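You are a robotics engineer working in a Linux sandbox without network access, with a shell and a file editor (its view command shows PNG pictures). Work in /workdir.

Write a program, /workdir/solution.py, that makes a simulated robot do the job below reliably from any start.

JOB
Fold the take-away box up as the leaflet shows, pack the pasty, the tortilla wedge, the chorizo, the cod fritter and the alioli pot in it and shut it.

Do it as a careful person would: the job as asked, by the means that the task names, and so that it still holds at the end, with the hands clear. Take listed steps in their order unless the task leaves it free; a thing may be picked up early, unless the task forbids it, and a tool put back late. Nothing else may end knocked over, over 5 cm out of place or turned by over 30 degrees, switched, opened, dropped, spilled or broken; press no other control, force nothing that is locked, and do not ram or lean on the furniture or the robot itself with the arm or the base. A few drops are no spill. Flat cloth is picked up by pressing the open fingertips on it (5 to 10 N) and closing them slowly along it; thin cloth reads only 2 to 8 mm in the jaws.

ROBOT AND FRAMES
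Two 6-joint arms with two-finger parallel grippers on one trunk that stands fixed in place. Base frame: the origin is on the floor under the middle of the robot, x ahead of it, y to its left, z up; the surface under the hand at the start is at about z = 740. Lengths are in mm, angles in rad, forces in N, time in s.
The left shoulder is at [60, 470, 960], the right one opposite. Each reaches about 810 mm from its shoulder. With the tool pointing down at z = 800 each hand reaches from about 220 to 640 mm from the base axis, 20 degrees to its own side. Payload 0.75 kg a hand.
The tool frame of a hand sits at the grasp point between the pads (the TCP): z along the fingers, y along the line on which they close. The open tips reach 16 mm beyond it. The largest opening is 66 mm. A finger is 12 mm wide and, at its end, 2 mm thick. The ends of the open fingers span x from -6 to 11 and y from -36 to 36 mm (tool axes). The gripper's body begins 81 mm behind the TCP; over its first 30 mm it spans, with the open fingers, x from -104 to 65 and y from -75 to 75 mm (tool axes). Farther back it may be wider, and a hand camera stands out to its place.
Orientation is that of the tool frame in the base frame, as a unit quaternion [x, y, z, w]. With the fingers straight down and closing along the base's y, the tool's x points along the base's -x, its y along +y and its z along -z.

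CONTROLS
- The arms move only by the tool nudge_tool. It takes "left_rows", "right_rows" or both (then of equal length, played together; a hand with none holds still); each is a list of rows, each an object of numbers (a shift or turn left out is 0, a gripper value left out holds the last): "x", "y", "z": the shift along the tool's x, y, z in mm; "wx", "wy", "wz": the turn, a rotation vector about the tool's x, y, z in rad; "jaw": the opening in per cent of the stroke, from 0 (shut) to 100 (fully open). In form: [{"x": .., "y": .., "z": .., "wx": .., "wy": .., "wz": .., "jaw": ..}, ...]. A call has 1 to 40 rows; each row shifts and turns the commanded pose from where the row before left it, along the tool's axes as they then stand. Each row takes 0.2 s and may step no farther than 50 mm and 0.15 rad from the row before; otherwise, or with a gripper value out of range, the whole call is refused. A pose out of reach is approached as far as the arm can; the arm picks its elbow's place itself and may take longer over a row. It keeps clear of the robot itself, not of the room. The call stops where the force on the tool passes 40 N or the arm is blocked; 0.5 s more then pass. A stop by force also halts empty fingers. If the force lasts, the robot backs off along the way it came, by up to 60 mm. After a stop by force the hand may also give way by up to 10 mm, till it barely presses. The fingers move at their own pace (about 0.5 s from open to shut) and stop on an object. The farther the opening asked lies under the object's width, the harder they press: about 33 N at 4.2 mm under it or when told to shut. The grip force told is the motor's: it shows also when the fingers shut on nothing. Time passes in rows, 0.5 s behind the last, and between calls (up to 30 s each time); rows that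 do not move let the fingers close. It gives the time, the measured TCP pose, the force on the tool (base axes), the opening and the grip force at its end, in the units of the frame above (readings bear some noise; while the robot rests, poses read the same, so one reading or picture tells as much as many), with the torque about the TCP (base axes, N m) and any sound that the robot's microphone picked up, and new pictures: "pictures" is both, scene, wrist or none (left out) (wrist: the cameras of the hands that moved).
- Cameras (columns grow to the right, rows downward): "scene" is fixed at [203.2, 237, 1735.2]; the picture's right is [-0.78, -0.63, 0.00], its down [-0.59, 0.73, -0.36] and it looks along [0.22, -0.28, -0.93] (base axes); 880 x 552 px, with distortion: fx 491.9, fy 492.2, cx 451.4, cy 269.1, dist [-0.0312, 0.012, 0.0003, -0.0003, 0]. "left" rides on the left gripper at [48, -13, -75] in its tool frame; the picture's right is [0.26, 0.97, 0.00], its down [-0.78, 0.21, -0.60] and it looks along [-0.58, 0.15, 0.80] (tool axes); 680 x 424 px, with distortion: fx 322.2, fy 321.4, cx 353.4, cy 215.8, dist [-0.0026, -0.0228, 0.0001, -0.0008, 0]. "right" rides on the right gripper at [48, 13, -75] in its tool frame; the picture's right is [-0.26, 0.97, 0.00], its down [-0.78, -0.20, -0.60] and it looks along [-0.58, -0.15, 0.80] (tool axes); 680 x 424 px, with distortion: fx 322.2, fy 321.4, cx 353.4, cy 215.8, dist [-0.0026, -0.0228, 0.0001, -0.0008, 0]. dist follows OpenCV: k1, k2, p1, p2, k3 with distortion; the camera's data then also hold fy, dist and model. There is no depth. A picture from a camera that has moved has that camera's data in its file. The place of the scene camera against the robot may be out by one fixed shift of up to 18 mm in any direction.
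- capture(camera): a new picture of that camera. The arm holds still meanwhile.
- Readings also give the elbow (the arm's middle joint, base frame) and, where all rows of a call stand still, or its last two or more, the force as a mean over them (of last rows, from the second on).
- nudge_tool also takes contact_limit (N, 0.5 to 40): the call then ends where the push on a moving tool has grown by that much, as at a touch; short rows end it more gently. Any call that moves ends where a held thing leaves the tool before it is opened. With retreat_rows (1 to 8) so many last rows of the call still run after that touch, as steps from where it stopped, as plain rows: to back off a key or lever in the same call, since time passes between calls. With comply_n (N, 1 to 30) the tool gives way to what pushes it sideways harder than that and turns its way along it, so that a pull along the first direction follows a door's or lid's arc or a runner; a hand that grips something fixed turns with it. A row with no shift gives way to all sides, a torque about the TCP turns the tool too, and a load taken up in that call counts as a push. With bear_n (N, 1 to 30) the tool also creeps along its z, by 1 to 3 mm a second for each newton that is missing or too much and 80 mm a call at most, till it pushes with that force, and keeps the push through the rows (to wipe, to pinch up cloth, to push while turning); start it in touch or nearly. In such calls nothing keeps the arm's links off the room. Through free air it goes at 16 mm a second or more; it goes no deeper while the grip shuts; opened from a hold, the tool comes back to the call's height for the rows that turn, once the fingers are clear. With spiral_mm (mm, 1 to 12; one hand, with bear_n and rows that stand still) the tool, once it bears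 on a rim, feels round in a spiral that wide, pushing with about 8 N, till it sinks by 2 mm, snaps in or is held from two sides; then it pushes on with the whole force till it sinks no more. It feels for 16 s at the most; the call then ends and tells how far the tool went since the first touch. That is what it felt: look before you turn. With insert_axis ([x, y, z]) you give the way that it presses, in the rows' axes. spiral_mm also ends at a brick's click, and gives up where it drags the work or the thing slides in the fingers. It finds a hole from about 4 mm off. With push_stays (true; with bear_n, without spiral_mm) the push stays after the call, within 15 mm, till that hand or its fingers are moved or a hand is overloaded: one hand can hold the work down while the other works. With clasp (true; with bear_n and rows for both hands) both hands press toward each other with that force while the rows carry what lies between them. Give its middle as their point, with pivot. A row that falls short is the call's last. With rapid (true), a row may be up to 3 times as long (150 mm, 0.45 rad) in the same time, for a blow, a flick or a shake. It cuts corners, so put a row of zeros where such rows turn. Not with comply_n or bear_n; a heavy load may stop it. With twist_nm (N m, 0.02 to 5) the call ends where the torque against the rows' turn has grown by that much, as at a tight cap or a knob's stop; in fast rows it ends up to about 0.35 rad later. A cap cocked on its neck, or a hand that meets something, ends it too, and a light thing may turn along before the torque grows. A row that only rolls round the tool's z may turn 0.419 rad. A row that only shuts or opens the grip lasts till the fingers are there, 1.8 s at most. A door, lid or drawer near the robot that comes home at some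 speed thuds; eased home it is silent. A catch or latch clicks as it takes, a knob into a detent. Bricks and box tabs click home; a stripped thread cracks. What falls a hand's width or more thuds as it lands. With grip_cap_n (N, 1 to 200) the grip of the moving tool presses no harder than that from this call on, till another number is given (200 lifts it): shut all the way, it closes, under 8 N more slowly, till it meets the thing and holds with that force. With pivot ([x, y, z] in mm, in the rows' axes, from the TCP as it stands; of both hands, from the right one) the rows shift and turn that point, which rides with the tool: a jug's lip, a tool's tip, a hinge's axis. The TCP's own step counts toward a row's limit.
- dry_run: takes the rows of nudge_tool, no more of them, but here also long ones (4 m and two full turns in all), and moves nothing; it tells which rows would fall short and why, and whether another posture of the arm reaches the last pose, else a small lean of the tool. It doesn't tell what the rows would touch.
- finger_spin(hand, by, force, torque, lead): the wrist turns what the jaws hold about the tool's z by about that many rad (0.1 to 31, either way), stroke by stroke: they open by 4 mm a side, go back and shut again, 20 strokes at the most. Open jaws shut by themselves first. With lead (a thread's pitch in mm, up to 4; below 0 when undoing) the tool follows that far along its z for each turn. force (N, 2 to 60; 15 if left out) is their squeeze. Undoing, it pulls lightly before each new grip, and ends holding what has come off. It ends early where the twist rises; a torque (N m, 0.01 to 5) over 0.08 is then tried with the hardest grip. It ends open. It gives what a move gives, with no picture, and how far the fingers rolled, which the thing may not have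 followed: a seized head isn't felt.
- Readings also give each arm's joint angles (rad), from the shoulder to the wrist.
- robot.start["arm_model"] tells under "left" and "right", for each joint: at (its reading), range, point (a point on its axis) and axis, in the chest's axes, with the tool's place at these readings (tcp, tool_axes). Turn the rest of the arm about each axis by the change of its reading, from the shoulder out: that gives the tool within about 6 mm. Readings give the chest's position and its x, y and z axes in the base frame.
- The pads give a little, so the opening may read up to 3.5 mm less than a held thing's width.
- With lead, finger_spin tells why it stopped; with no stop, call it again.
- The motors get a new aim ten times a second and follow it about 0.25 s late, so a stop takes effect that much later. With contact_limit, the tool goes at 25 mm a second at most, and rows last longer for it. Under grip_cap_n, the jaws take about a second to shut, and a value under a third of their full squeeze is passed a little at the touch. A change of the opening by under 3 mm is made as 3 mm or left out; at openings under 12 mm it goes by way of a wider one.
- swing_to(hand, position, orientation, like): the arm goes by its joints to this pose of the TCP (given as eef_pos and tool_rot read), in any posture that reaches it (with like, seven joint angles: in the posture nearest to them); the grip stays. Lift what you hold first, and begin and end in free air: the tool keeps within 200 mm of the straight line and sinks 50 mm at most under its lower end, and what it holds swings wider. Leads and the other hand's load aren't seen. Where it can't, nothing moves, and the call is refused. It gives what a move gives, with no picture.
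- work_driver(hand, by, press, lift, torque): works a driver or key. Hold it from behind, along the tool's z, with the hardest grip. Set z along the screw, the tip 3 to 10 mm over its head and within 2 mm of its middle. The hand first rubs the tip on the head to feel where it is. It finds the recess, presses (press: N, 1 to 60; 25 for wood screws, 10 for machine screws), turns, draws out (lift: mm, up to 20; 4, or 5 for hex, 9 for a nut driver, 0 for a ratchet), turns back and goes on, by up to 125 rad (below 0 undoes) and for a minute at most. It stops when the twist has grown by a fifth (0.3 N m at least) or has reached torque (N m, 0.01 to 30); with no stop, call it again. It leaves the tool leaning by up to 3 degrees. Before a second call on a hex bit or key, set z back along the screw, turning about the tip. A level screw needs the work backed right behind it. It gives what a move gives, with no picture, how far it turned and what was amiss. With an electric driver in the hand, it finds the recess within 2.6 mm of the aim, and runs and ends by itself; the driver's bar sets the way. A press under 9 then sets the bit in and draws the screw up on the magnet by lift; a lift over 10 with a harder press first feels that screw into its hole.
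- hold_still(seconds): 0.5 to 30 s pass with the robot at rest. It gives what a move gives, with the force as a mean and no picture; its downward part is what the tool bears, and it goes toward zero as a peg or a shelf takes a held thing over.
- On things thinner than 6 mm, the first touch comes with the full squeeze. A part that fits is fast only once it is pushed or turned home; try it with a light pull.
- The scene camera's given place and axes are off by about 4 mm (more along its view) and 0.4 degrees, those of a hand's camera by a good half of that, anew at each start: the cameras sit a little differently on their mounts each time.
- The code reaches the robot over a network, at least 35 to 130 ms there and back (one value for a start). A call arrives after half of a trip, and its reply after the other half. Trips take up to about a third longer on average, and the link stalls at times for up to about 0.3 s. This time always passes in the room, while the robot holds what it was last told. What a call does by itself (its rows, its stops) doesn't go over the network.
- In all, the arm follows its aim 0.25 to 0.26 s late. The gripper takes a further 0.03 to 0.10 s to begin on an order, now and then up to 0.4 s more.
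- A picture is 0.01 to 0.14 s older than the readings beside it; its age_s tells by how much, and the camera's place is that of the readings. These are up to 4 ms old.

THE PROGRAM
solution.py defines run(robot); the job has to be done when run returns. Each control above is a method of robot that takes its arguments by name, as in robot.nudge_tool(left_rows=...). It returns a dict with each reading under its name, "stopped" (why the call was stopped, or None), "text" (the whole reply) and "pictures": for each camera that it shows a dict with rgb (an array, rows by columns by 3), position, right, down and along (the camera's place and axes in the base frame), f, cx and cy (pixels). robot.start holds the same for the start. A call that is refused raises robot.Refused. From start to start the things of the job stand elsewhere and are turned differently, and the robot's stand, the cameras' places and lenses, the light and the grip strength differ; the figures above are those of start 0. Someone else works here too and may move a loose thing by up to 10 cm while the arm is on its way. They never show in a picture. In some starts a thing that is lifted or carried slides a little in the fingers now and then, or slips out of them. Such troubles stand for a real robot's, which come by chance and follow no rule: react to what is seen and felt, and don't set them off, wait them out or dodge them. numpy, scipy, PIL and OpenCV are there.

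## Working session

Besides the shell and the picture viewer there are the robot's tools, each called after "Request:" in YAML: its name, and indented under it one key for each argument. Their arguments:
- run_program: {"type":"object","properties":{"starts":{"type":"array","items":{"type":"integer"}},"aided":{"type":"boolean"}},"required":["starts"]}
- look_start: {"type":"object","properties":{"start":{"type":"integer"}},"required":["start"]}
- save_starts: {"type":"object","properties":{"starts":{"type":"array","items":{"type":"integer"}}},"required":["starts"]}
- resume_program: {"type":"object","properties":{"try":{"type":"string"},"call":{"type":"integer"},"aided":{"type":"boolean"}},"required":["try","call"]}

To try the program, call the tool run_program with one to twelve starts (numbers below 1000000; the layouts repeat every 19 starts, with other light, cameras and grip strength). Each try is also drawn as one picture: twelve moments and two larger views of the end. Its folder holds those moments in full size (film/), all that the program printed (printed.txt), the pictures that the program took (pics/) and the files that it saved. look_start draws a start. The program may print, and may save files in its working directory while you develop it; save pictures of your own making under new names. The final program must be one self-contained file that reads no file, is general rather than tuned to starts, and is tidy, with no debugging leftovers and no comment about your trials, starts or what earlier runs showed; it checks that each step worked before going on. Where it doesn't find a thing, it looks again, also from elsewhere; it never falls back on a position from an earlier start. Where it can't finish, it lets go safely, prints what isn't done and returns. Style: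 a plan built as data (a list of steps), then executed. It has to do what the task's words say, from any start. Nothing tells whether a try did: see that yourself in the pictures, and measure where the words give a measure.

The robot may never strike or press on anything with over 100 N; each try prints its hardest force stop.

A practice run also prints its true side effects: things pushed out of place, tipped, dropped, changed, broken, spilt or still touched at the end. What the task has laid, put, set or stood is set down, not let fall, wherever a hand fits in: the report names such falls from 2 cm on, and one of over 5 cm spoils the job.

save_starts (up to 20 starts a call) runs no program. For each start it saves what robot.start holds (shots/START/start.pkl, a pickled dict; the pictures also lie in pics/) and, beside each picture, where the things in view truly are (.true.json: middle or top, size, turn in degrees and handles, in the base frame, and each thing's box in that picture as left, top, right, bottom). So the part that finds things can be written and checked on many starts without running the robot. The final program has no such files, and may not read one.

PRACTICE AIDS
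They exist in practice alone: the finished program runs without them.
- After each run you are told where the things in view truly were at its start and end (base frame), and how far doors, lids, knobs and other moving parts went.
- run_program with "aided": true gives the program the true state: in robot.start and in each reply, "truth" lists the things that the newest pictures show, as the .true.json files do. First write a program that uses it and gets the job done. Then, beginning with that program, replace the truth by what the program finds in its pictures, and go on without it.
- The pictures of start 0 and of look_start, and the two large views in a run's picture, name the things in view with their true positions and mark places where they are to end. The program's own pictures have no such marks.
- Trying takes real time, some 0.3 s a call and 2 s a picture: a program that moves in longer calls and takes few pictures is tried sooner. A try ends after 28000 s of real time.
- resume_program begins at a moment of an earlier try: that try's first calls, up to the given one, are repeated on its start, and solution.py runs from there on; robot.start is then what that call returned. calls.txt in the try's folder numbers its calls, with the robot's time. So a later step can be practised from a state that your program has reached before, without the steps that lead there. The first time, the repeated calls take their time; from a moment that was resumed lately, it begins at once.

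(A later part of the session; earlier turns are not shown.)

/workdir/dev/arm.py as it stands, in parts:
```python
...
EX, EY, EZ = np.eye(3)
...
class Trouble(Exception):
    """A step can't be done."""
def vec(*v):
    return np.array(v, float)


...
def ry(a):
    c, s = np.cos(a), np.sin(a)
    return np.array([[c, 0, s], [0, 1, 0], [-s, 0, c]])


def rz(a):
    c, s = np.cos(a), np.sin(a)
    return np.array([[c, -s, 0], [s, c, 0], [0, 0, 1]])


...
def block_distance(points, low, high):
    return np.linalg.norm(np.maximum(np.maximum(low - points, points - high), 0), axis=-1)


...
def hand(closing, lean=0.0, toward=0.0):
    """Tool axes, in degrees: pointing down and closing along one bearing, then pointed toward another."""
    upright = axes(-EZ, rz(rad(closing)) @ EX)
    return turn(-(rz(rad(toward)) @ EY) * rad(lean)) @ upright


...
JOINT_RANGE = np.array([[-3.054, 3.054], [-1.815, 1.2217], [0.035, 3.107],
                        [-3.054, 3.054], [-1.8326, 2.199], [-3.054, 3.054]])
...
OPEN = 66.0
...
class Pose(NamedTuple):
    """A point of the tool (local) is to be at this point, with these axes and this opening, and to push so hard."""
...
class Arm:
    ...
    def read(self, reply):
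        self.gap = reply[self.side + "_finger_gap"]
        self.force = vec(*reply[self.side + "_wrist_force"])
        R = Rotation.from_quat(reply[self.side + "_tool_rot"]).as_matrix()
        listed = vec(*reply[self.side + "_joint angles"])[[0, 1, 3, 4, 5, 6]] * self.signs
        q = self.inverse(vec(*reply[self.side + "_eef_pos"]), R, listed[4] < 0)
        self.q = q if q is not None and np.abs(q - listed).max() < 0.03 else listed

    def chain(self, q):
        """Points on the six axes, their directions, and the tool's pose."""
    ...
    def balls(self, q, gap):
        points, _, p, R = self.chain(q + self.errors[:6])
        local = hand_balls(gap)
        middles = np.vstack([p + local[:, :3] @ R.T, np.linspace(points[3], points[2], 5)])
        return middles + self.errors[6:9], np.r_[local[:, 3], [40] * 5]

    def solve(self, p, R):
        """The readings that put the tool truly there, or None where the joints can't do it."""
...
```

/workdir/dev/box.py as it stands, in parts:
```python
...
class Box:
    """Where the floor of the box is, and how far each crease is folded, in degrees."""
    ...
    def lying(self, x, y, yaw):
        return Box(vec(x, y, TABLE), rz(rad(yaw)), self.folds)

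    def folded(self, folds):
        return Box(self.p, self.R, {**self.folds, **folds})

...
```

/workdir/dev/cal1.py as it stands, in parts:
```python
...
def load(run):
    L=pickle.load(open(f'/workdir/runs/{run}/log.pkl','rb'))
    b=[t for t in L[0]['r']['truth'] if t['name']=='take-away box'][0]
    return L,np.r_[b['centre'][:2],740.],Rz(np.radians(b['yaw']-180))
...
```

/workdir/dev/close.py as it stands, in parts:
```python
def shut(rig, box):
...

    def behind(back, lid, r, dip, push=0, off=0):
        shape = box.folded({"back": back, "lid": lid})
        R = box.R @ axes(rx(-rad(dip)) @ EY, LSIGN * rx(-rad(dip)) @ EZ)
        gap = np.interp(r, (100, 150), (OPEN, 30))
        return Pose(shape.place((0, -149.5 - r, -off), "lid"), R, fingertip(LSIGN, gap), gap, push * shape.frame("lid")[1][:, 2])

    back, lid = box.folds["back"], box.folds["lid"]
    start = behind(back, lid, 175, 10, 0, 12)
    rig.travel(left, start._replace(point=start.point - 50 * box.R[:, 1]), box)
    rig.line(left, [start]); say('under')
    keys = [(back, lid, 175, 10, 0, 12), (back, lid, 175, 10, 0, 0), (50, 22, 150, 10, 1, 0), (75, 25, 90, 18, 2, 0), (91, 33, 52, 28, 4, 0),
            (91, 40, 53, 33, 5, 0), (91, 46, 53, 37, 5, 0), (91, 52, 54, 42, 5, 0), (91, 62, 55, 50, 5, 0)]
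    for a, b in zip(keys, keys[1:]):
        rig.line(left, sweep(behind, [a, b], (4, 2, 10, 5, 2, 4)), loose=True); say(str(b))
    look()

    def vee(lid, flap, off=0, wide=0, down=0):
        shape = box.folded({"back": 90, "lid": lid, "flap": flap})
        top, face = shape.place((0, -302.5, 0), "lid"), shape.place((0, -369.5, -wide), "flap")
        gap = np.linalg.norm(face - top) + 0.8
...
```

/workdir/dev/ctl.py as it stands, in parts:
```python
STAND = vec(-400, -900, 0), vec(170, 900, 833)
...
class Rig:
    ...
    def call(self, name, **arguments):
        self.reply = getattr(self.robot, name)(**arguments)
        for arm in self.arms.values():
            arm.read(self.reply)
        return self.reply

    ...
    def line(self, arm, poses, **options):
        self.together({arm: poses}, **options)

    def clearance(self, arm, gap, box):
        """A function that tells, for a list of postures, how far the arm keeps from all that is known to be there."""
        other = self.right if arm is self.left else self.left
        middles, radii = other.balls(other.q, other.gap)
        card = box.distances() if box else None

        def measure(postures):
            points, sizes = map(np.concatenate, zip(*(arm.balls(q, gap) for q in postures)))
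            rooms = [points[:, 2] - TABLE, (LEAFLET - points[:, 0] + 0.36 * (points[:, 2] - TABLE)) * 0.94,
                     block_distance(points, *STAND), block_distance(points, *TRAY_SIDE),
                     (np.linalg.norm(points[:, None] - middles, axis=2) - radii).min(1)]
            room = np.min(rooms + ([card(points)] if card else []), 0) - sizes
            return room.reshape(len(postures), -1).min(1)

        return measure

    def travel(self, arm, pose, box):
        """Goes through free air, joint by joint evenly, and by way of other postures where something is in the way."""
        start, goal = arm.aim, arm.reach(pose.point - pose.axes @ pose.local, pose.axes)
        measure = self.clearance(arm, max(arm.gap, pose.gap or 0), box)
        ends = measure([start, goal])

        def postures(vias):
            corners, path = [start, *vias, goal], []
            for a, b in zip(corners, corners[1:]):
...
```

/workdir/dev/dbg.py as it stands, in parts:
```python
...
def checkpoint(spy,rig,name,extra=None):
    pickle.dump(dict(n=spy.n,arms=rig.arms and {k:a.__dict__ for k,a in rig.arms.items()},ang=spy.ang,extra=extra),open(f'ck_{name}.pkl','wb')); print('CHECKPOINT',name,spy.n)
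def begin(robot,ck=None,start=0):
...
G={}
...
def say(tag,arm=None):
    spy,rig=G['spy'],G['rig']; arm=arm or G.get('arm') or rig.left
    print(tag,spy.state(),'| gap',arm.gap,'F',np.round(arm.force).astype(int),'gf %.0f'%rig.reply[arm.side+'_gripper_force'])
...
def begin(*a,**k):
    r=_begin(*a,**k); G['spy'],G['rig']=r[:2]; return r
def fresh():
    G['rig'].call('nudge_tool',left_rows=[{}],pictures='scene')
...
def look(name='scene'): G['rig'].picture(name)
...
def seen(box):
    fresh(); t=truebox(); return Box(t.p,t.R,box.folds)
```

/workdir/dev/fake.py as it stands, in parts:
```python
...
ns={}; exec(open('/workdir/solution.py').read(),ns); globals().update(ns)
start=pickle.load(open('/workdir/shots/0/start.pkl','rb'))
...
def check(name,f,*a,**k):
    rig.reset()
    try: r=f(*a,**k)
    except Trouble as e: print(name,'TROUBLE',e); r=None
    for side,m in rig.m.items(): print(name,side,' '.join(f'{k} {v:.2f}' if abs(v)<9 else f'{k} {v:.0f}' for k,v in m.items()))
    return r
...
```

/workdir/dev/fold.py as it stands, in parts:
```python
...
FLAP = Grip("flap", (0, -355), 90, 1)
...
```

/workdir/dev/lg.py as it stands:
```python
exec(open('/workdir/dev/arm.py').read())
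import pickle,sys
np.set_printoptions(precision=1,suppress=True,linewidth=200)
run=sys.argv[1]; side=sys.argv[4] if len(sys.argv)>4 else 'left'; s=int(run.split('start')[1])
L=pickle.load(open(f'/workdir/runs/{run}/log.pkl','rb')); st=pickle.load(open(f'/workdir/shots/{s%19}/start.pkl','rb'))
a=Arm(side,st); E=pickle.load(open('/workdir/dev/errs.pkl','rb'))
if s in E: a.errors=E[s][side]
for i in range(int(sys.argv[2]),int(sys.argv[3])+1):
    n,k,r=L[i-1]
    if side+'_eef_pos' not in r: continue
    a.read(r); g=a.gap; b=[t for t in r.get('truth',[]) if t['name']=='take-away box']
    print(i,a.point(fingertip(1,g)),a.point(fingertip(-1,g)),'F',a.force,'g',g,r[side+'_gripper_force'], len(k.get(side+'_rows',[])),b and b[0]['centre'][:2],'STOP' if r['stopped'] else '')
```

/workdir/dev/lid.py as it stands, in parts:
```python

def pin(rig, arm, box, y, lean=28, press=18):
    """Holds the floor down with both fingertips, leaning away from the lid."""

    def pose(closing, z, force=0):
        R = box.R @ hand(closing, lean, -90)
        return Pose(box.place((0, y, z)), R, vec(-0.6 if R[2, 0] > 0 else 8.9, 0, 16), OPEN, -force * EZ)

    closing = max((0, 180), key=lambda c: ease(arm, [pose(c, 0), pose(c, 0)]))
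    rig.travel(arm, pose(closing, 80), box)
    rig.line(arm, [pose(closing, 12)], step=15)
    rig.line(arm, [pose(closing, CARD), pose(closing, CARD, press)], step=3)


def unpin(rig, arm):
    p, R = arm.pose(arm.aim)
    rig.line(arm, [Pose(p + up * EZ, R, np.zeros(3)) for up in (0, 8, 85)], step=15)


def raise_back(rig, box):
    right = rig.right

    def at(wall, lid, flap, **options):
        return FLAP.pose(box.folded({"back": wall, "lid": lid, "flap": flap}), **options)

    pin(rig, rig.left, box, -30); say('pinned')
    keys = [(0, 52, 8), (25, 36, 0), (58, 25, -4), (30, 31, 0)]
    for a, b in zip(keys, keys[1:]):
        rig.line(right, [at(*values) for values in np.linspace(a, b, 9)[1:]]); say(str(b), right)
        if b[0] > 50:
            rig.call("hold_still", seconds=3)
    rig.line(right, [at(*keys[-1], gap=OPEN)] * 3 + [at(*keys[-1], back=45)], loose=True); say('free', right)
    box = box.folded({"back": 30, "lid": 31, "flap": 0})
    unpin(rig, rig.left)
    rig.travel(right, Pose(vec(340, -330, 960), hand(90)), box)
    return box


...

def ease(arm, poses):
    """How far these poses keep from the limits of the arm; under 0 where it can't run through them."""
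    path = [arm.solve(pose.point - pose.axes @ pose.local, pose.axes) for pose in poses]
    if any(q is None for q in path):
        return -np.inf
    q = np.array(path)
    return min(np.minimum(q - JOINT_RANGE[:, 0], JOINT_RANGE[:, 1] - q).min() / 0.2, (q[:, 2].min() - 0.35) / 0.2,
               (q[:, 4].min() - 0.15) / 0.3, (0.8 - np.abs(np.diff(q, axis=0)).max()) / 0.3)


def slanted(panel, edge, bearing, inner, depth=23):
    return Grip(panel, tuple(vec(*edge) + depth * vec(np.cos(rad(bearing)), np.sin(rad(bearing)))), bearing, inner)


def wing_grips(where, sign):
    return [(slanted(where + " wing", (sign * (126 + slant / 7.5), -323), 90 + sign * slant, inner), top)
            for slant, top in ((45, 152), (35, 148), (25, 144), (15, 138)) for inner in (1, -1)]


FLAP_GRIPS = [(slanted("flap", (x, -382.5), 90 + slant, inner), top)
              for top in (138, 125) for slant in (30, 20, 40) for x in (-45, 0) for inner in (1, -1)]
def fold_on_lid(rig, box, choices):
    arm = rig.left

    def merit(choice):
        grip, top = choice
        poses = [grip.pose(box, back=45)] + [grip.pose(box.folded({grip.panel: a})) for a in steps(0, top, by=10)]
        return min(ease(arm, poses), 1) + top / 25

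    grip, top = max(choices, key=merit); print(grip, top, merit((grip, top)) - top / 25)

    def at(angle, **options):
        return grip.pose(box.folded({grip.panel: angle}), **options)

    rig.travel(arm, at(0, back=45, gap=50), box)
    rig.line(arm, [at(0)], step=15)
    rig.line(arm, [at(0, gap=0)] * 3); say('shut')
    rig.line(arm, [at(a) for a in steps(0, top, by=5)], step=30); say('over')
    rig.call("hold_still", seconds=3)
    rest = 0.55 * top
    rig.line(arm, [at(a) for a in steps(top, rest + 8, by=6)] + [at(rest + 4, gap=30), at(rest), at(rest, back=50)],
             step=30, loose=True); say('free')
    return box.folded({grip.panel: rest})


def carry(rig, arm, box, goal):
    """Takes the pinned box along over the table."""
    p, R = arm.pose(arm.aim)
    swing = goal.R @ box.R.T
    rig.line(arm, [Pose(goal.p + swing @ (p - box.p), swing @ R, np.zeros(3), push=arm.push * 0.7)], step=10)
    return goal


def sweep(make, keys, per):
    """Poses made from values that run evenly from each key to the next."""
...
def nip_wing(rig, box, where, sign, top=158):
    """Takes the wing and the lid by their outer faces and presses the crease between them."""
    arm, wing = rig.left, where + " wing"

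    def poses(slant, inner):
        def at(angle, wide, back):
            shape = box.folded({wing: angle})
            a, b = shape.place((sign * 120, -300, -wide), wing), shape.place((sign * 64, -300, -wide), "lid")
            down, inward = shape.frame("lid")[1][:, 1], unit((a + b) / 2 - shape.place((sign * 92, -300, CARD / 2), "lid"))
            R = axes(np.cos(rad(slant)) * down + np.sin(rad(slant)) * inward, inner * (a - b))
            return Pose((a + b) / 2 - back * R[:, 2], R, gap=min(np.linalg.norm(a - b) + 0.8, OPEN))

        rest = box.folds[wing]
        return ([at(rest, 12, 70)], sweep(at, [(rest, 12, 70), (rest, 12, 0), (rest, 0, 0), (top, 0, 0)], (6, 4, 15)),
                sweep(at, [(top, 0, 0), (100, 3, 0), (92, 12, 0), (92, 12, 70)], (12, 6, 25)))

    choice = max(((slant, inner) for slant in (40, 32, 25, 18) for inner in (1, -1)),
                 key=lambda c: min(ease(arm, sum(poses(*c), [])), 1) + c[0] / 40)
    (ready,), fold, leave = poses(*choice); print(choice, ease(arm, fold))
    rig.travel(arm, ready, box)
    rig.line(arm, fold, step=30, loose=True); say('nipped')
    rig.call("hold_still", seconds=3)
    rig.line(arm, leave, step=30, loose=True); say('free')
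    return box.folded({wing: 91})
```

```bash
cd /workdir/dev; python3 - <<'E'
s=open('lid.py').read()
s=s.replace('for slant in (40, 32, 25, 18) for inner','for slant in (22,) for inner')
s=s.replace("for slant, top in ((45, 152), (35, 148), (25, 144), (15, 138))","for slant, top in ((15, 132),)")
s+='''

def stand_back(rig, box):
    arm = rig.left

    def poses(inner):
        def at(wall, lid, flap, back, gap):
            return FLAP._replace(inner=inner).pose(box.folded({"back": wall, "lid": lid, "flap": flap}), back, gap)

        now = box.folds["back"], box.folds["lid"], 0
        return ([at(*now, 45, OPEN)], [at(*now, 0, OPEN)] + [at(*now, 0, 0)] * 3 + sweep(at, [(*now, 0, 0), (92, 18, -12, 0, 0)], 5),
                sweep(at, [(92, 18, -12, 0, 0), (50, 22, 0, 0, 0)], 6) + [at(48, 22, 0, 0, OPEN)] * 3 + [at(48, 22, 0, 45, OPEN)])

    (ready,), up, down = max(map(poses, (1, -1)), key=lambda parts: ease(arm, sum(parts, [])))
    rig.travel(arm, ready, box)
    rig.line(arm, up, grip_cap_n=200); say('up')
    rig.call("hold_still", seconds=3)
    rig.line(arm, down, loose=True); say('down')
    return box.folded({"back": 48, "lid": 22})
'''
open('lid.py','w').write(s)
s=open('close.py').read()
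i=s.index('    start = behind('); j=s.index("    for a, b in zip(keys, keys[1:]):\n        rig.line(left")
s=s[:i]+'''    start = behind(back, lid, 95, 15, 0, 15)
    rig.travel(left, start._replace(point=start.point - 50 * box.R[:, 1]), box)
    rig.line(left, [start]); say('under')
    keys = [(back, lid, 95, 15, 0, 15), (back, lid, 95, 15, 0, 0), (70, 33, 65, 20, 2, 0), (91, 33, 52, 28, 4, 0),
            (91, 40, 53, 33, 5, 0), (91, 46, 53, 37, 5, 0), (91, 52, 54, 42, 5, 0), (91, 62, 55, 50, 5, 0)]
'''+s[j:]
s=s.replace("    look()\n\n    def vee","    look()\n    if G['spy'].ang['lid'] < 53: raise Trouble('stuck')\n\n    def vee")
open('close.py','w').write(s)
E
cat > e11.py <<'E'
def seen_lid(b):
    b=seen(b); a=G['spy'].ang; return b.folded({'back':a['back'],'lid':a['lid']})
def run(robot):
    spy,rig,f=begin(robot,ck='064_start0/ck_turned.pkl'); L,R=rig.left,rig.right
    G['hide']=('earFf','earNf','top','inner','front','sideN','sideF')
    try:
        b=seen(Box(None,None,f))
        b=seen(carry(rig,R,b,b.lying(380,90,-180)))
        b=seen_lid(stand_back(rig,b)); say('back')
        for w in (('near',-1),('far',1)):
            b=seen_lid(fold_on_lid(rig,b,wing_grips(*w))); b=seen_lid(nip_wing(rig,b,*w))
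        checkpoint(spy,rig,'nipped',b.folds)
        b=seen_lid(fold_on_lid(rig,b,FLAP_GRIPS))
        b=carry(rig,R,b,b.lying(370,25,-180)); unpin(rig,R); b=seen_lid(b)
        checkpoint(spy,rig,'moved',b.folds)
        b=shut(rig,b); rig.call('hold_still',seconds=10); fresh(); say('end')
    except Trouble as e: print(e)
    finally: pickle.dump(spy.log,open('log.pkl','wb'))
E
cat > f4.py <<'E'
from fake import *
rig.call=lambda *a,**k:None
ns['look']=lambda *a:None; ns['print']=print; ns['G']={'spy':type('S',(),dict(ang={'lid':60}))}
BASE={'near side':89,'far side':89,'near front ear':90,'far front ear':90,'near back ear':84,'far back ear':84,'front':90,'rim':85,'liner':95,'back':19,'lid':22}
b=Box(None,None,BASE).lying(380,90,-180)
rig.travel(Rr,Pose(vec(340,-330,960),hand(90)),None); rig.travel(L,Pose(vec(340,400,1000),hand(90)),None)
check('pin',pin,rig,Rr,b,35)
b=check('stand',stand_back,rig,b)
for w in (('near',-1),('far',1)):
    b=check('swing',fold_on_lid,rig,b,wing_grips(*w)); b=check('nip',nip_wing,rig,b,*w)
b=check('flap',fold_on_lid,rig,b,FLAP_GRIPS)
b=check('carry',carry,rig,Rr,b,b.lying(370,25,-180)); unpin(rig,Rr)
check('shut',shut,rig,b)
E
../build.sh arm.py ctl.py box.py fold.py lid.py close.py; python3 f4.py;../build.sh arm.py ctl.py box.py fold.py lid.py close.py dbg.py e11.py
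```

```text
pin right jump 0.06 table 40 stand 135 reach 534 q4 0.67 lim 0.29 xmax 427 rows 42
stand left jump 0.08 table 159 stand 149 reach 551 q4 1.16 lim 0.51 xmax 417 rows 79
Grip(panel='near wing', spot=(np.float64(-122.04716196264202), np.float64(-300.78370599535145)), bearing=75, inner=-1) 132 1.0
swing left jump 0.10 table 233 stand 183 reach 560 q4 0.99 lim 0.48 xmax 548 rows 70
(22, 1) 1.0098498458843386
nip left jump 0.08 table 212 stand 208 reach 562 q4 1.38 lim 0.20 xmax 469 rows 62
Grip(panel='far wing', spot=(np.float64(122.04716196264202), np.float64(-300.78370599535145)), bearing=105, inner=1) 132 1.0
swing left jump 0.14 table 233 stand 140 reach 547 q4 0.66 lim 0.37 xmax 469 rows 99
(22, -1) 1.079305162359938
nip left jump 0.21 table 212 stand 119 reach 365 q4 0.47 lim 0.57 xmax 275 rows 64
Grip(panel='flap', spot=(np.float64(-59.7841150227904), np.float64(-364.8809778082635)), bearing=130, inner=1) 138 1.0
flap left jump 0.20 table 90 stand 105 reach 437 q4 0.35 lim 0.21 xmax 378 rows 87
carry right jump 0.06 table 40 stand 125 reach 524 q4 0.55 lim 0.32 xmax 426 rows 7.00
shut right jump 0.20 table 43 stand 123 reach 576 q4 0.60 lim 0.45 xmax 450 rows 135
shut left jump 0.07 table 42 stand 120 reach 437 q4 0.59 lim 0.60 xmax 446 rows 90
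```

Request:
resume_program:
  try: "064_start0"
  call: 158
  aided: true

```text
start 0: the program ran to its end; ended at 514 s after 29 calls; force stops 0; side effects: tapas box is still touched; picture: runs/066_start0/film.png
truly, at the start (base frame, mm): take-away box middle [458.0, 229.0, 741.0], turned 180.0 degrees; pasty middle [328.0, -305.0, 754.0], turned -86.0 degrees; take-away box inside top [458.0, 227.0, 743.0], turned 180.0 degrees; tortilla wedge middle [390.0, -305.0, 757.0], turned -90.0 degrees; chorizo middle [452.0, -305.0, 756.0], turned -96.0 degrees; cod fritter middle [510.0, -305.0, 758.0], turned -82.0 degrees; alioli pot middle [572.0, -305.0, 759.0], turned -90.0 degrees; black order tray middle [450.0, -305.0, 746.0], turned -90.0 degrees; take-away box right back ear middle [338.0, 104.0, 741.0], turned to 0.0 degrees (shut 90.0, open 0.0); take-away box right lid wing middle [347.0, -20.0, 741.0], turned to 0.0 degrees (shut 90.0, open 0.0); take-away box lid flap middle [458.0, -133.0, 741.0], turned to 0.0 degrees (shut 90.0, open 0.0); take-away box back wall middle [458.0, 103.0, 741.0], turned to -0.0 degrees (shut 90.0, open 0.0); take-away box lid middle [458.0, -17.0, 741.0], turned to 0.0 degrees (shut 90.0, open 0.0); take-away box right side middle [338.0, 229.0, 741.0], turned to 0.0 degrees (shut 90.0, open 0.0); take-away box left lid wing middle [569.0, -21.0, 741.0], turned to 0.0 degrees (shut 90.0, open 0.0); take-away box left back ear middle [578.0, 104.0, 741.0], turned to 0.0 degrees (shut 90.0, open 0.0)
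truly, at the end (base frame, mm): take-away box middle [386.0, 17.0, 741.0], turned 3.0 degrees; pasty middle [328.0, -305.0, 754.0], turned -86.0 degrees; take-away box inside top [385.0, 19.0, 743.0], turned 3.0 degrees; tortilla wedge middle [390.0, -305.0, 757.0], turned -90.0 degrees; chorizo middle [452.0, -305.0, 756.0], turned -96.0 degrees; cod fritter middle [510.0, -305.0, 758.0], turned -82.0 degrees; alioli pot middle [572.0, -305.0, 759.0], turned -90.0 degrees; take-away box right side middle [482.0, 22.0, 766.0], turned to 88.7 degrees (shut 90.0, open 0.0); take-away box back wall middle [379.0, 140.0, 753.0], turned to 28.2 degrees (shut 90.0, open 0.0); take-away box right back ear middle [450.0, 120.0, 766.0], turned to 87.1 degrees (shut 90.0, open 0.0); take-away box left side middle [289.0, 12.0, 766.0], turned to 88.9 degrees (shut 90.0, open 0.0); take-away box left back ear middle [310.0, 114.0, 766.0], turned to 84.4 degrees (shut 90.0, open 0.0); take-away box inner wall middle [390.0, -77.0, 767.0], turned to 98.1 degrees (shut 90.0, open 0.0); take-away box front wall middle [391.0, -85.0, 766.0], turned to 89.5 degrees (shut 90.0, open 0.0); take-away box wall top middle [391.0, -81.0, 790.0], turned to 81.0 degrees (shut 90.0, open 0.0); take-away box lid flap middle [370.0, 311.0, 915.0], turned to -1.4 degrees (shut 90.0, open 0.0)
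truly, parts that move: take-away box right back ear turns from 90 (shut) to 0 (open) degrees: 0 at the start, 0 to 88 on the way, 87.1 at the end; take-away box right lid wing turns from 90 (shut) to 0 (open) degrees: 0 at the start, 0 to 0.6 on the way, 0.6 at the end; take-away box lid flap turns from 90 (shut) to 0 (open) degrees: 0 at the start, -14.1 to 8.9 on the way, -1.4 at the end; take-away box back wall turns from 90 (shut) to 0 (open) degrees: -0 at the start, -0 to 71 on the way, 28.2 at the end; take-away box lid turns from 90 (shut) to 0 (open) degrees: 0 at the start, 0 to 48.1 on the way, 17.4 at the end; take-away box right side turns from 90 (shut) to 0 (open) degrees: 0 at the start, 0 to 88.7 on the way, 88.7 at the end; take-away box left lid wing turns from 90 (shut) to 0 (open) degrees: 0 at the start, -0.4 to 126.1 on the way, 71.3 at the end; take-away box left back ear turns from 90 (shut) to 0 (open) degrees: 0 at the start, 0 to 86.1 on the way, 84.4 at the end
up #163 box [382, 89, 745] y2 t2 earNb=88 flap=-14 back=71 lid=40 | gap 2.0 F [-10  12  -5] gf 33
down #165 box [379, 21, 741] y2 t0 earNb=87 back=24 earFb=84 | gap 65.8 F [ 0 -1 -5] gf 0
back #166 box [379, 21, 741] y2 t0 earNb=87 back=24 earFb=84 | gap 65.8 F [ 1 -1 -5] gf 0
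Grip(panel='near wing', spot=(np.float64(-122.04716196264202), np.float64(-300.78370599535145)), bearing=75, inner=-1) 132 1.0
shut #169 box [379, 21, 741] y2 t0 earNb=87 back=24 earFb=84 | gap 0.0 F [-3  1  0] gf 23
over #170 box [379, 21, 741] y2 t0 earNb=87 back=24 lid=21 earFb=84 | gap 0.0 F [10 -6 -2] gf 24
free #172 box [379, 21, 741] y2 t0 earNb=87 back=24 earFb=84 | gap 30.0 F [ 1  0 -4] gf 0
(22, -1) 2.5447955676480536
nipped #175 box [379, 21, 741] y2 t0 earNb=87 back=26 lid=21 earFb=84 | gap 14.6 F [ 0  0 -5] gf 0
free #177 box [379, 21, 741] y2 t0 earNb=87 back=26 earFb=84 | gap 59.4 F [ 0  0 -5] gf 0
Grip(panel='far wing', spot=(np.float64(122.04716196264202), np.float64(-300.78370599535145)), bearing=105, inner=-1) 132 0.8137470344830495
shut #182 box [379, 20, 741] y2 t0 earNb=87 back=26 earFb=84 | gap 2.0 F [-4  4  0] gf 31
over #183 box [384, 18, 742] y2 t0 earNb=87 flap=-14 back=28 lid=18 wingF=126 earFb=84 | gap 2.0 F [-9  4  0] gf 30
free #185 box [386, 17, 741] y3 t0 earNb=87 back=28 wingF=71 earFb=84 | gap 30.0 F [ 0  0 -5] gf 0
(22, 1) 1.3524294143231723
row 31 (row 31: the arm would meet the robot's body; short by 2.0 mm and 0.052 rad)
```

```bash
cd /workdir; python3 dev/lg.py 066_start0 1 8; python3 dev/lg.py 066_start0 1 8 right; cat runs/066_start0/calls.txt | sed -n 158,170p | cut -c1-150; ls runs/066_start0/film
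```

```text
1 [307.6 133.9 841.9] [268.8 130.1 841.1] F [ 1.2 -1.4 -2.8] g 39.8 0.1 1 [389.0, 98.0] 
2 [307.6 133.7 842.1] [268.8 130.  841.3] F [ 1.8 -1.8 -2.6] g 39.8 0.1 0 [383.0, 89.0] 
3 [307.7 133.7 842.2] [268.9 130.  841.4] F [ 1.7 -2.4 -2.4] g 39.8 0.0 1 [383.0, 89.0] 
4 [370.9 442.4 904.1] [371.6 399.5 952.9] F [-0.2  0.2  2.2] g 65.8 0.0 37 [383.0, 88.0] 
5 [382.4 124.3 986.8] [382.4 123.1 986.6] F [-10.4  11.9  -5.4] g 2.0 33.0 26 [382.0, 89.0] 
6 [382.5 124.  987.1] [382.5 122.8 986.9] F [-8.9 12.2 -5.8] g 2.0 33.9 0 [383.0, 89.0] 
7 [ 373.   339.  1005.9] [ 374.6  278.  1028.4] F [ 0.3 -1.4 -4.8] g 65.8 0.0 22 [379.0, 21.0] 
8 [ 372.9  339.  1006.3] [ 374.5  278.  1028.8] F [ 1.  -0.9 -5.1] g 65.8 0.0 1 [379.0, 21.0] 
1 [434.6  66.8 747.8] [370.1  61.  747.7] F [ 6.1  7.8 17.6] g 65.5 0.1 0 [389.0, 98.0] 
2 [426.3  53.3 749.5] [361.6  52.9 748.5] F [8.2 9.9 1.8] g 65.5 0.1 2 [383.0, 89.0] 
3 [426.2  53.1 749.4] [361.5  52.8 748.4] F [8.2 8.8 2.1] g 65.5 0.4 0 [383.0, 89.0] 
4 [425.4  52.1 749.5] [360.7  52.2 748.4] F [6.  6.  1.8] g 65.5 0.1 0 [383.0, 88.0] 
5 [425.1  52.  750.9] [360.4  53.  750.6] F [3.9 3.3 3.7] g 65.5 0.1 0 [382.0, 89.0] 
6 [425.2  51.8 751.1] [360.5  52.8 750.8] F [3.  2.1 3.7] g 65.5 0.1 0 [383.0, 89.0] 
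7 [422.3  54.4 753.6] [357.6  54.9 752.9] F [-0.4 -0.3  3. ] g 65.5 0.1 0 [379.0, 21.0] 
8 [422.2  54.2 753.3] [357.5  54.7 752.6] F [0.2 0.3 2.1] g 65.5 0.1 0 [379.0, 21.0] 
158 411.4 s nudge_tool
159 412.2 s nudge_tool
160 413.2 s nudge_tool
161 413.9 s nudge_tool
162 422.1 s nudge_tool
163 428.7 s nudge_tool
164 432.2 s hold_still
165 437.2 s nudge_tool
166 438.0 s nudge_tool
167 443.0 s nudge_tool
168 444.1 s nudge_tool
169 445.7 s nudge_tool
170 451.7 s nudge_tool
00_318s.png
01_339s.png
02_380s.png
03_407s.png
04_411s.png
05_412s.png
06_437s.png
07_438s.png
08_459s.png
09_478s.png
10_507s.png
11_514s.png
```

```bash
cd /workdir/dev; cat > t1.py <<'E'
from fake import *
np.set_printoptions(precision=2,suppress=True)
Lg=pickle.load(open('/workdir/runs/066_start0/log.pkl','rb'))
r=Lg[-1][2]; print(r['text'][:600]); L.read(r); print(L.q)
pts,_,p,R=L.chain(L.q); print('elbow',pts[2],'wrist',pts[3],'tcp',p); print(R)
m,rad_=L.balls(L.q,L.gap)
up=np.linspace(pts[1],pts[1]+rz(L.q[0])@ry(L.q[1])@vec(0,0,300),15); base=np.linspace(vec(60,470,833),vec(60,470,960),6)
for i in range(16): print(i,m[i].round(),(np.linalg.norm(up-m[i],axis=1).min()-rad_[i]).round(),(np.linalg.norm(base-m[i],axis=1).min()-rad_[i]).round(),(block_distance(m[i],*STAND)-rad_[i]).round())
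E
python3 t1.py
```

```text
t: 514.4
left_eef_pos: [241.8, 380.8, 937.9]
left_tool_rot: [0.776, -0.388, 0.329, 0.372]
left_wrist_force: [1.2, 0.5, 1.7]
left_moment: [0.22, 0.06, 0.02]
left_finger_gap: 61.9
left_gripper_force: 0.1
left_joint angles: [-0.511, -0.333, 0.0, 2.747, 1.033, 1.333, 1.108]
left_elbow: [23.2, 449.0, 1263.0]
left hand out of reach, approached as far as the arm can: row 31 (row 31: the arm would meet the robot's body; short by 2.0 mm and 0.052 rad)
right_eef_pos: [386.8, 43.2, 758.9]
right_tool_rot: [0.667, 0.707, 0.178, -0.157]
right_wrist_force: [0.1, 0.3, 2.8]
right_moment: [0.02, 0.08, 0.01]
rig
[ 0.51 -0.33  2.75 -1.03  1.33 -1.11]
elbow [  23.37  449.43 1262.95] wrist [ 197.45  547.19 1039.03] tcp [241.8 380.8 937.9]
[[ 0.48 -0.85  0.22]
 [-0.36 -0.42 -0.83]
 [ 0.8   0.32 -0.51]]
0 [274. 384. 925.] 227.0 225.0 133.0
1 [273. 398. 932.] 216.0 214.0 132.0
2 [271. 419. 940.] 201.0 200.0 130.0
3 [266. 445. 952.] 185.0 185.0 130.0
4 [218. 356. 946.] 189.0 189.0 117.0
5 [212. 368. 955.] 173.0 173.0 118.0
6 [203. 385. 966.] 150.0 150.0 120.0
7 [193. 409. 980.] 125.0 125.0 125.0
8 [260. 487. 975.] 171.0 171.0 138.0
9 [219. 467. 990.] 132.0 132.0 135.0
10 [ 178.  446. 1006.] 99.0 99.0 143.0
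11 [ 260.  437. 1012.] 187.0 187.0 178.0
12 [ 234.  424. 1022.] 168.0 169.0 177.0
13 [196. 487. 957.] 107.0 107.0 96.0
14 [180. 499. 930.] 99.0 96.0 70.0
15 [ 208.  506. 1014.] 122.0 122.0 145.0
```

```bash
cd /workdir/dev; python3 - <<'E'
s=open('ctl.py').read()
s=s.replace("""                     (np.linalg.norm(points[:, None] - middles, axis=2) - radii).min(1)]
""","""                     (np.linalg.norm(points[:, None] - middles, axis=2) - radii).min(1),
                     block_distance(points, arm.shoulder - 130 * EZ, arm.shoulder + 30 * EZ) - 100]
""")
s=s.replace("""    def travel(self""","""    def ease(self, arm, poses):
        \"\"\"How far these poses keep from the arm's limits and from obstacles: 1 is ample, and under 0 won't do.\"\"\"
        path = [arm.solve(pose.point - pose.axes @ pose.local, pose.axes) for pose in poses]
        if any(q is None for q in path):
            return -np.inf
        q = np.array(path)
        limits = np.minimum(q - JOINT_RANGE[:, 0], JOINT_RANGE[:, 1] - q).min()
        return min(limits / 0.2, (q[:, 2].min() - 0.35) / 0.2, (q[:, 4].min() - 0.15) / 0.3,
                   (0.8 - np.abs(np.diff(q, axis=0)).max(initial=0)) / 0.3, self.clearance(arm, 30, None, False)(q).min() / 20)

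    def travel(self""")
s=s.replace("def clearance(self, arm, gap, box):","def clearance(self, arm, gap, box, fingers=True):")
s=s.replace("            return room.reshape(len(postures), -1).min(1)","            return room.reshape(len(postures), -1)[:, 0 if fingers else 8:].min(1)")
open('ctl.py','w').write(s)
s=open('lid.py').read()
i=s.index('def ease(arm'); j=s.index('def slanted')
s=s[:i]+s[j:]
s=s.replace('ease(arm,','rig.ease(arm,').replace('lean=28, press=18','lean=28, press=24').replace('arm.push * 0.7','arm.push')
s=s[:s.index('\n\ndef stand_back')]
open('lid.py','w').write(s)
s=open('close.py').read()
i=s.index('    start = behind('); j=s.index("            (91, 40, 53")
s=s[:i]+'''    start = behind(back, lid, 175, 10, 0, 12)
    rig.travel(left, start._replace(point=start.point - 50 * box.R[:, 1]), box)
    rig.line(left, [start]); say('under')
    keys = [(back, lid, 175, 10, 0, 12), (back, lid, 175, 10, 0, 0), (33, 38, 150, 10, 1, 0), (45, 42, 80, 12, 2, 0), (70, 40, 55, 24, 3, 0), (91, 33, 52, 28, 4, 0),
'''+s[j:]
open('close.py','w').write(s)
E
sed -i "s/^        b=seen_lid(stand_back.*$//; s/lying(380,90,-180)))/lying(400,80,-180))); b=seen_lid(b)/" e11.py
sed -i "s/^b=check('stand'.*$//; s/lying(380,90,-180)/lying(400,80,-180)/" f4.py
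../build.sh arm.py ctl.py box.py fold.py lid.py close.py; python3 f4.py;../build.sh arm.py ctl.py box.py fold.py lid.py close.py dbg.py e11.py
```

```text
pin right jump 0.04 table 62 stand 155 reach 544 q4 0.72 lim 0.26 xmax 446 rows 44
Grip(panel='near wing', spot=(np.float64(-122.04716196264202), np.float64(-300.78370599535145)), bearing=75, inner=1) 132 1.0
swing left jump 0.14 table 118 stand 211 reach 560 q4 0.88 lim 0.21 xmax 559 rows 90
(22, -1) 1.8669038347344462
nip left jump 0.08 table 57 stand 263 reach 539 q4 1.38 lim 0.32 xmax 578 rows 64
Grip(panel='far wing', spot=(np.float64(122.04716196264202), np.float64(-300.78370599535145)), bearing=105, inner=-1) 132 0.6816916836749884
swing left jump 0.15 table 102 stand 46 reach 548 q4 0.76 lim 0.28 xmax 585 rows 100
(22, 1) 1.732724177271875
nip left jump 0.12 table 57 stand 21 reach 257 q4 0.91 lim 0.42 xmax 315 rows 64
Grip(panel='flap', spot=(np.float64(-52.86646329649038), np.float64(-360.8870697219241)), bearing=110, inner=-1) 138 1.0
flap left jump 0.17 table 71 stand 30 reach 460 q4 0.65 lim 0.37 xmax 478 rows 80
carry right jump 0.06 table 62 stand 125 reach 533 q4 0.56 lim 0.29 xmax 442 rows 7.00
shut right jump 0.20 table 43 stand 127 reach 576 q4 0.60 lim 0.45 xmax 450 rows 116
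shut left jump 0.06 table 30 stand 139 reach 466 q4 0.59 lim 0.54 xmax 450 rows 108
```

Request:
resume_program:
  try: "064_start0"
  call: 158
  aided: true

```text
start 0: the program ran to its end; ended at 581 s after 57 calls; force stops 0; side effects: tapas box front is still touched; tapas box lid is still touched; picture: runs/067_start0/film.png
truly, at the start (base frame, mm): take-away box middle [458.0, 229.0, 741.0], turned 180.0 degrees; pasty middle [328.0, -305.0, 754.0], turned -86.0 degrees; take-away box inside top [458.0, 227.0, 743.0], turned 180.0 degrees; tortilla wedge middle [390.0, -305.0, 757.0], turned -90.0 degrees; chorizo middle [452.0, -305.0, 756.0], turned -96.0 degrees; cod fritter middle [510.0, -305.0, 758.0], turned -82.0 degrees; alioli pot middle [572.0, -305.0, 759.0], turned -90.0 degrees; black order tray middle [450.0, -305.0, 746.0], turned -90.0 degrees; take-away box right back ear middle [338.0, 104.0, 741.0], turned to 0.0 degrees (shut 90.0, open 0.0); take-away box right lid wing middle [347.0, -20.0, 741.0], turned to 0.0 degrees (shut 90.0, open 0.0); take-away box lid flap middle [458.0, -133.0, 741.0], turned to 0.0 degrees (shut 90.0, open 0.0); take-away box back wall middle [458.0, 103.0, 741.0], turned to -0.0 degrees (shut 90.0, open 0.0); take-away box lid middle [458.0, -17.0, 741.0], turned to 0.0 degrees (shut 90.0, open 0.0); take-away box right side middle [338.0, 229.0, 741.0], turned to 0.0 degrees (shut 90.0, open 0.0); take-away box left lid wing middle [569.0, -21.0, 741.0], turned to 0.0 degrees (shut 90.0, open 0.0); take-away box left back ear middle [578.0, 104.0, 741.0], turned to 0.0 degrees (shut 90.0, open 0.0)
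truly, at the end (base frame, mm): take-away box middle [381.0, 26.0, 741.0], turned -1.0 degrees; pasty middle [328.0, -305.0, 754.0], turned -86.0 degrees; take-away box inside top [381.0, 28.0, 743.0], turned -1.0 degrees; tortilla wedge middle [390.0, -305.0, 757.0], turned -90.0 degrees; chorizo middle [452.0, -305.0, 756.0], turned -96.0 degrees; cod fritter middle [510.0, -305.0, 758.0], turned -82.0 degrees; alioli pot middle [572.0, -305.0, 759.0], turned -90.0 degrees; take-away box wall top middle [379.0, -71.0, 790.0], turned to 81.7 degrees (shut 90.0, open 0.0); take-away box front wall middle [379.0, -75.0, 766.0], turned to 90.5 degrees (shut 90.0, open 0.0); take-away box inner wall middle [379.0, -68.0, 767.0], turned to 97.4 degrees (shut 90.0, open 0.0); take-away box back wall middle [382.0, 128.0, 766.0], turned to 90.6 degrees (shut 90.0, open 0.0); take-away box lid middle [381.0, 62.0, 861.0], turned to 41.9 degrees (shut 90.0, open 0.0); take-away box right back ear middle [452.0, 123.0, 766.0], turned to 91.1 degrees (shut 90.0, open 0.0); take-away box left front ear middle [311.0, -71.0, 766.0], turned to 90.5 degrees (shut 90.0, open 0.0); take-away box right lid wing middle [476.0, 44.0, 851.0], turned to 81.8 degrees (shut 90.0, open 0.0); take-away box left back ear middle [312.0, 125.0, 766.0], turned to 91.0 degrees (shut 90.0, open 0.0)
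truly, parts that move: take-away box right back ear turns from 90 (shut) to 0 (open) degrees: 0 at the start, 0 to 91.1 on the way, 91.1 at the end; take-away box right lid wing turns from 90 (shut) to 0 (open) degrees: 0 at the start, 0 to 139.7 on the way, 81.8 at the end; take-away box lid flap turns from 90 (shut) to 0 (open) degrees: 0 at the start, -16 to 135.2 on the way, 76.7 at the end; take-away box back wall turns from 90 (shut) to 0 (open) degrees: -0 at the start, -0 to 90.6 on the way, 90.6 at the end; take-away box lid turns from 90 (shut) to 0 (open) degrees: 0 at the start, 0 to 50.4 on the way, 41.9 at the end; take-away box right side turns from 90 (shut) to 0 (open) degrees: 0 at the start, 0 to 88.8 on the way, 88.8 at the end; take-away box left lid wing turns from 90 (shut) to 0 (open) degrees: 0 at the start, 0 to 125.5 on the way, 70.8 at the end; take-away box left back ear turns from 90 (shut) to 0 (open) degrees: 0 at the start, 0 to 91 on the way, 91 at the end
3576838
nipped #173 box [387, 83, 741] y4 t0 wingN=140 lid=23 | gap 12.9 F [4 1 2] gf 7
free #175 box [385, 82, 741] y5 t0 earNb=87 wingN=82 | gap 59.1 F [-10  -4   2] gf 0
Grip(panel='far wing', spot=(np.float64(122.04716196264202), np.float64(-300.78370599535145)), bearing=105, inner=-1) 132 -1.4468275082875595
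shut #180 box [385, 82, 742] y5 t0 lid=23 | gap 2.0 F [5 2 0] gf 32
over #181 box [390, 80, 743] y5 t1 flap=-16 lid=16 wingF=125 | gap 2.0 F [-7  3  0] gf 33
free #183 box [391, 80, 741] y5 t0 earNb=87 flap=-5 wingF=71 | gap 29.7 F [ 0 -1 -5] gf 0
(22, -1) 0.09676842560833307
nipped #187 box [400, 79, 741] y-3 t0 flap=-5 lid=21 wingF=71 | gap 14.0 F [ 3  2 -6] gf 0
free #189 box [400, 79, 741] y-3 t0 earNb=87 flap=-5 wingF=71 | gap 59.4 F [-2 -2 -6] gf 0
CHECKPOINT nipped 190
Grip(panel='flap', spot=(np.float64(-52.86646329649038), np.float64(-360.8870697219241)), bearing=110, inner=-1) 138 1.0
shut #193 box [400, 79, 741] y-3 t0 wingN=82 lid=22 | gap 1.7 F [-4 -1  2] gf 34
over #194 box [402, 82, 743] y-2 t0 wingN=82 flap=135 lid=24 | gap 2.0 F [-6  5  2] gf 33
free #196 box [402, 82, 741] y-2 t0 wingN=82 flap=77 lid=22 | gap 29.7 F [ 1  1 -5] gf 0
CHECKPOINT moved 200
stop #202 box [378, 32, 741] y-1 t0 wingN=82 flap=77 lid=21 | gap 0.0 F [-4 -5  4] gf 26
under #205 box [378, 33, 741] y0 t0 wingN=82 flap=77 lid=22 wingF=71 | gap 29.7 F [ 6  1 -6] gf 0
(17.9, 22.4, 175, 10, 0, 0) #206 box [378, 33, 741] y0 t0 wingN=82 flap=77 lid=23 wingF=71 | gap 29.7 F [ 7  2 -8] gf 0
(33, 38, 150, 10, 1, 0) #207 box [378, 33, 741] y0 t0 wingN=82 flap=77 lid=39 wingF=71 | gap 29.7 F [ 0  2 -6] gf 0
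(45, 42, 80, 12, 2, 0) #208 box [378, 33, 741] y0 t0 earNb=87 wingN=82 back=43 lid=50 earFb=85 | gap 65.8 F [-6  4  6] gf 0
(70, 40, 55, 24, 3, 0) #209 box [378, 32, 741] y0 t0 earNb=88 wingN=82 back=67 lid=48 earFb=88 | gap 65.8 F [-1  4 -4] gf 1
(91, 33, 52, 28, 4, 0) #210 box [378, 31, 741] y-1 t0 earNb=90 wingN=82 back=90 lid=33 earFb=90 | gap 64.4 F [-2  8  8] gf 0
(91, 40, 53, 33, 5, 0) #211 box [378, 31, 741] y-1 t0 earNb=90 wingN=82 back=90 lid=33 earFb=90 | gap 65.0 F [-2  8  4] gf 0
(91, 46, 53, 37, 5, 0) #212 box [378, 31, 741] y-1 t0 earNb=90 wingN=82 back=90 lid=36 earFb=90 | gap 65.0 F [-2  8  4] gf 0
(91, 52, 54, 42, 5, 0) #213 box [378, 31, 741] y-1 t0 earNb=90 wingN=82 back=90 lid=41 earFb=90 | gap 65.0 F [-1  8  6] gf 0
(91, 62, 55, 50, 5, 0) #214 box [381, 26, 741] y-1 t0 earNb=91 wingN=82 back=91 lid=42 earFb=91 | gap 65.8 F [-4 12 11] gf 1
stuck
```

```bash
cd /workdir; head -8 runs/067_start0/printed.txt | cut -c1-150; python3 dev/lg.py 067_start0 1 31 right | awk 'NR<5 || NR%3==0' ; python3 dev/lg.py 067_start0 13 17;  python3 dev/lg.py 067_start0 27 31
```

```text
Grip(panel='near wing', spot=(np.float64(-122.04716196264202), np.float64(-300.78370599535145)), bearing=75, inner=1) 132 1.0
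shut #166 box [390, 84, 741] y2 t0 lid=22 | gap 1.7 F [1 2 3] gf 33
over #167 box [391, 83, 741] y1 t0 wingN=130 flap=-5 lid=22 | gap 2.0 F [11 -1 -4] gf 33
free #169 box [391, 83, 741] y2 t0 earNb=87 wingN=74 | gap 29.7 F [ 0  0 -5] gf 0
(22, -1) 2.330851573576838
nipped #173 box [387, 83, 741] y4 t0 wingN=140 lid=23 | gap 12.9 F [4 1 2] gf 7
free #175 box [385, 82, 741] y5 t0 earNb=87 wingN=82 | gap 59.1 F [-10  -4   2] gf 0
Grip(panel='far wing', spot=(np.float64(122.04716196264202), np.float64(-300.78370599535145)), bearing=105, inner=-1) 132 -1.4468275082875595
1 [434.6  66.8 747.8] [370.1  61.  747.7] F [ 6.1  7.8 17.6] g 65.5 0.1 0 [389.0, 98.0] 
2 [433.3  51.  748.6] [368.6  49.5 748.2] F [ 6.1 11.5  5.7] g 65.5 0.1 2 [390.0, 86.0] 
3 [433.3  50.8 748.6] [368.6  49.3 748.2] F [ 6.  11.   5.5] g 65.5 0.0 0 [390.0, 85.0] 
4 [433.4  50.6 748.7] [368.7  49.3 748.1] F [ 5.9 12.1  5.4] g 65.5 0.1 0 [390.0, 85.0] 
6 [433.7  49.4 748.3] [369.   48.1 748. ] F [2.1 6.4 6.1] g 65.5 0.1 0 [390.0, 84.0] 
9 [434.3  48.  748.3] [369.6  47.2 748.1] F [-0.1  3.7  6.5] g 65.5 0.1 0 [391.0, 83.0] 
12 [434.4  47.8 748.3] [369.7  47.  748.1] F [0.1 4.8 6. ] g 65.5 0.0 0 [391.0, 83.0] 
15 [432.7  49.9 749.1] [367.7  47.6 748.4] F [1.8 1.7 0.7] g 65.8 0.6 0 [387.0, 83.0] 
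18 [432.   50.1 749.3] [367.4  47.5 748.4] F [1.2 1.2 0.5] g 65.5 0.2 0 [385.0, 82.0] 
21 [432.   50.1 749.1] [367.3  47.5 748.4] F [-0.3  0.5  0.5] g 65.5 0.1 0 [385.0, 82.0] 
24 [436.3  48.3 750.6] [371.6  46.7 749.9] F [ 0.8 -0.7  2.4] g 65.5 0.0 0 [391.0, 80.0] 
27 [433.6  49.5 750.2] [368.9  47.6 749.5] F [-0.4 -1.3  0.2] g 65.5 0.0 0 [391.0, 80.0] 
30 [433.2  49.2 749.6] [368.5  47.1 748.9] F [-0.3 -0.5  0.1] g 65.5 0.1 0 [400.0, 79.0] 
13 [461.  420.2 871.7] [510.5 398.7 900.2] F [10.3  4.5 -5.2] g 61.9 0.1 31 [391.0, 83.0] 
14 [452.2 351.4 858.9] [454.7 344.  868.1] F [-1.6 -0.3  0.4] g 12.9 6.0 24 [387.0, 83.0] STOP
15 [451.5 351.8 858.6] [453.9 344.3 867.8] F [3.6 1.3 2.1] g 12.9 6.6 1 [387.0, 83.0] 
16 [450.4 351.8 857.9] [452.9 344.3 867.1] F [3.  3.3 1.6] g 12.9 7.0 0 [387.0, 83.0] 
17 [465.4 419.7 876.7] [506.5 394.9 909.7] F [-9.7 -3.5  2.1] g 59.1 0.1 10 [385.0, 82.0] 
27 [288.5 414.1 995.4] [ 265.4  371.3 1032.4] F [1.1 1.1 4.2] g 61.9 0.1 40 [391.0, 80.0] 
28 [286.6 418.7 852.6] [239.  393.6 881.4] F [1.2 0.8 2.5] g 61.9 0.1 22 [391.0, 80.0] 
29 [308.  345.8 844.6] [306.  338.4 855.3] F [ 3.4  1.8 -5.5] g 14.0 0.2 24 [400.0, 79.0] 
30 [307.5 345.6 844.6] [305.5 338.2 855.3] F [ 2.7  1.9 -3.5] g 14.0 0.0 0 [400.0, 79.0] 
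31 [279.9 412.7 855.8] [241.2 385.7 890.5] F [-1.6 -2.4 -6.2] g 59.4 0.1 10 [400.0, 79.0] 
```

```bash
cd /workdir/dev; python3 - <<'E'
s=open('lid.py').read()
s=s.replace("""    rig.line(arm, [Pose(goal.p + swing @ (p - box.p), swing @ R, np.zeros(3), push=arm.push)], step=10)
""","""    rig.line(arm, [Pose(goal.p + swing @ (p - box.p), swing @ R, np.zeros(3), push=arm.push * share) for share in (0.7, 1)], step=10)
""")
open('lid.py','w').write(s)
E
cat > e11.py <<'E'
def seen_lid(b):
    b=seen(b); a=G['spy'].ang; return b.folded({'back':a['back'],'lid':a['lid']})
def run(robot):
    spy,rig,f=begin(robot,ck='064_start0/ck_turned.pkl'); L,R=rig.left,rig.right
    G['hide']=('earFf','earNf','top','inner','front','sideN','sideF','earNb','earFb')
    try:
        b=seen(Box(None,None,f)); p,Q=L.pose(); rig.line(L,[Pose(p+90*EZ+60*EY,Q,np.zeros(3))])
        b=carry(rig,R,b,b.lying(403,25,-182)); unpin(rig,R); b=seen_lid(b); pin(rig,R,b,-30); b=seen_lid(b); say('pin',R)
        for w in (('near',-1),('far',1)):
            b=seen_lid(fold_on_lid(rig,b,wing_grips(*w))); checkpoint(spy,rig,'swung'+w[0],b.folds); b=seen_lid(nip_wing(rig,b,*w)); say('R',R)
        checkpoint(spy,rig,'nipped',b.folds)
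        if min(spy.ang['wingN'],spy.ang['wingF'])<84: return
        b=seen_lid(fold_on_lid(rig,b,FLAP_GRIPS))
        b=carry(rig,R,b,b.lying(370,25,-180)); unpin(rig,R); b=seen_lid(b)
        checkpoint(spy,rig,'moved',b.folds)
        b=shut(rig,b); rig.call('hold_still',seconds=10); fresh(); say('end')
    except Trouble as e: print(e)
    finally: pickle.dump(spy.log,open('log.pkl','wb'))
E
sed -i "s/lying(400,80,-180)/lying(395,30,-180)/; s/pin,rig,Rr,b,35/pin,rig,Rr,b,-30/" f4.py
sed -i "s/print(grip, top, merit((grip, top)) - top \/ 25)/print('ease %.1f' % (merit((grip, top)) - top \/ 25))/" lid.py
../build.sh arm.py ctl.py box.py fold.py lid.py close.py; python3 f4.py;../build.sh arm.py ctl.py box.py fold.py lid.py close.py dbg.py e11.py
```

```text
pin right jump 0.04 table 62 stand 150 reach 553 q4 0.75 lim 0.23 xmax 441 rows 46
ease 1.0
swing left jump 0.15 table 118 stand 206 reach 548 q4 0.80 lim 0.18 xmax 553 rows 89
(22, -1) 2.1019038347344443
nip left jump 0.08 table 57 stand 257 reach 520 q4 1.32 lim 0.42 xmax 573 rows 63
ease 0.0
swing left jump 0.16 table 102 stand 41 reach 530 q4 0.60 lim 0.31 xmax 580 rows 99
(22, -1) 1.8002275476702791
nip left jump 0.13 table 94 stand 48 reach 257 q4 0.81 lim 0.40 xmax 327 rows 83
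ease 0.5
flap left jump 0.36 table 70 stand 61 reach 437 q4 0.33 lim 0.38 xmax 408 rows 78
carry right jump 0.05 table 62 stand 125 reach 544 q4 0.67 lim 0.26 xmax 432 rows 5.00
shut right jump 0.20 table 43 stand 125 reach 576 q4 0.60 lim 0.45 xmax 450 rows 120
shut left jump 0.06 table 30 stand 139 reach 466 q4 0.59 lim 0.54 xmax 450 rows 113
```

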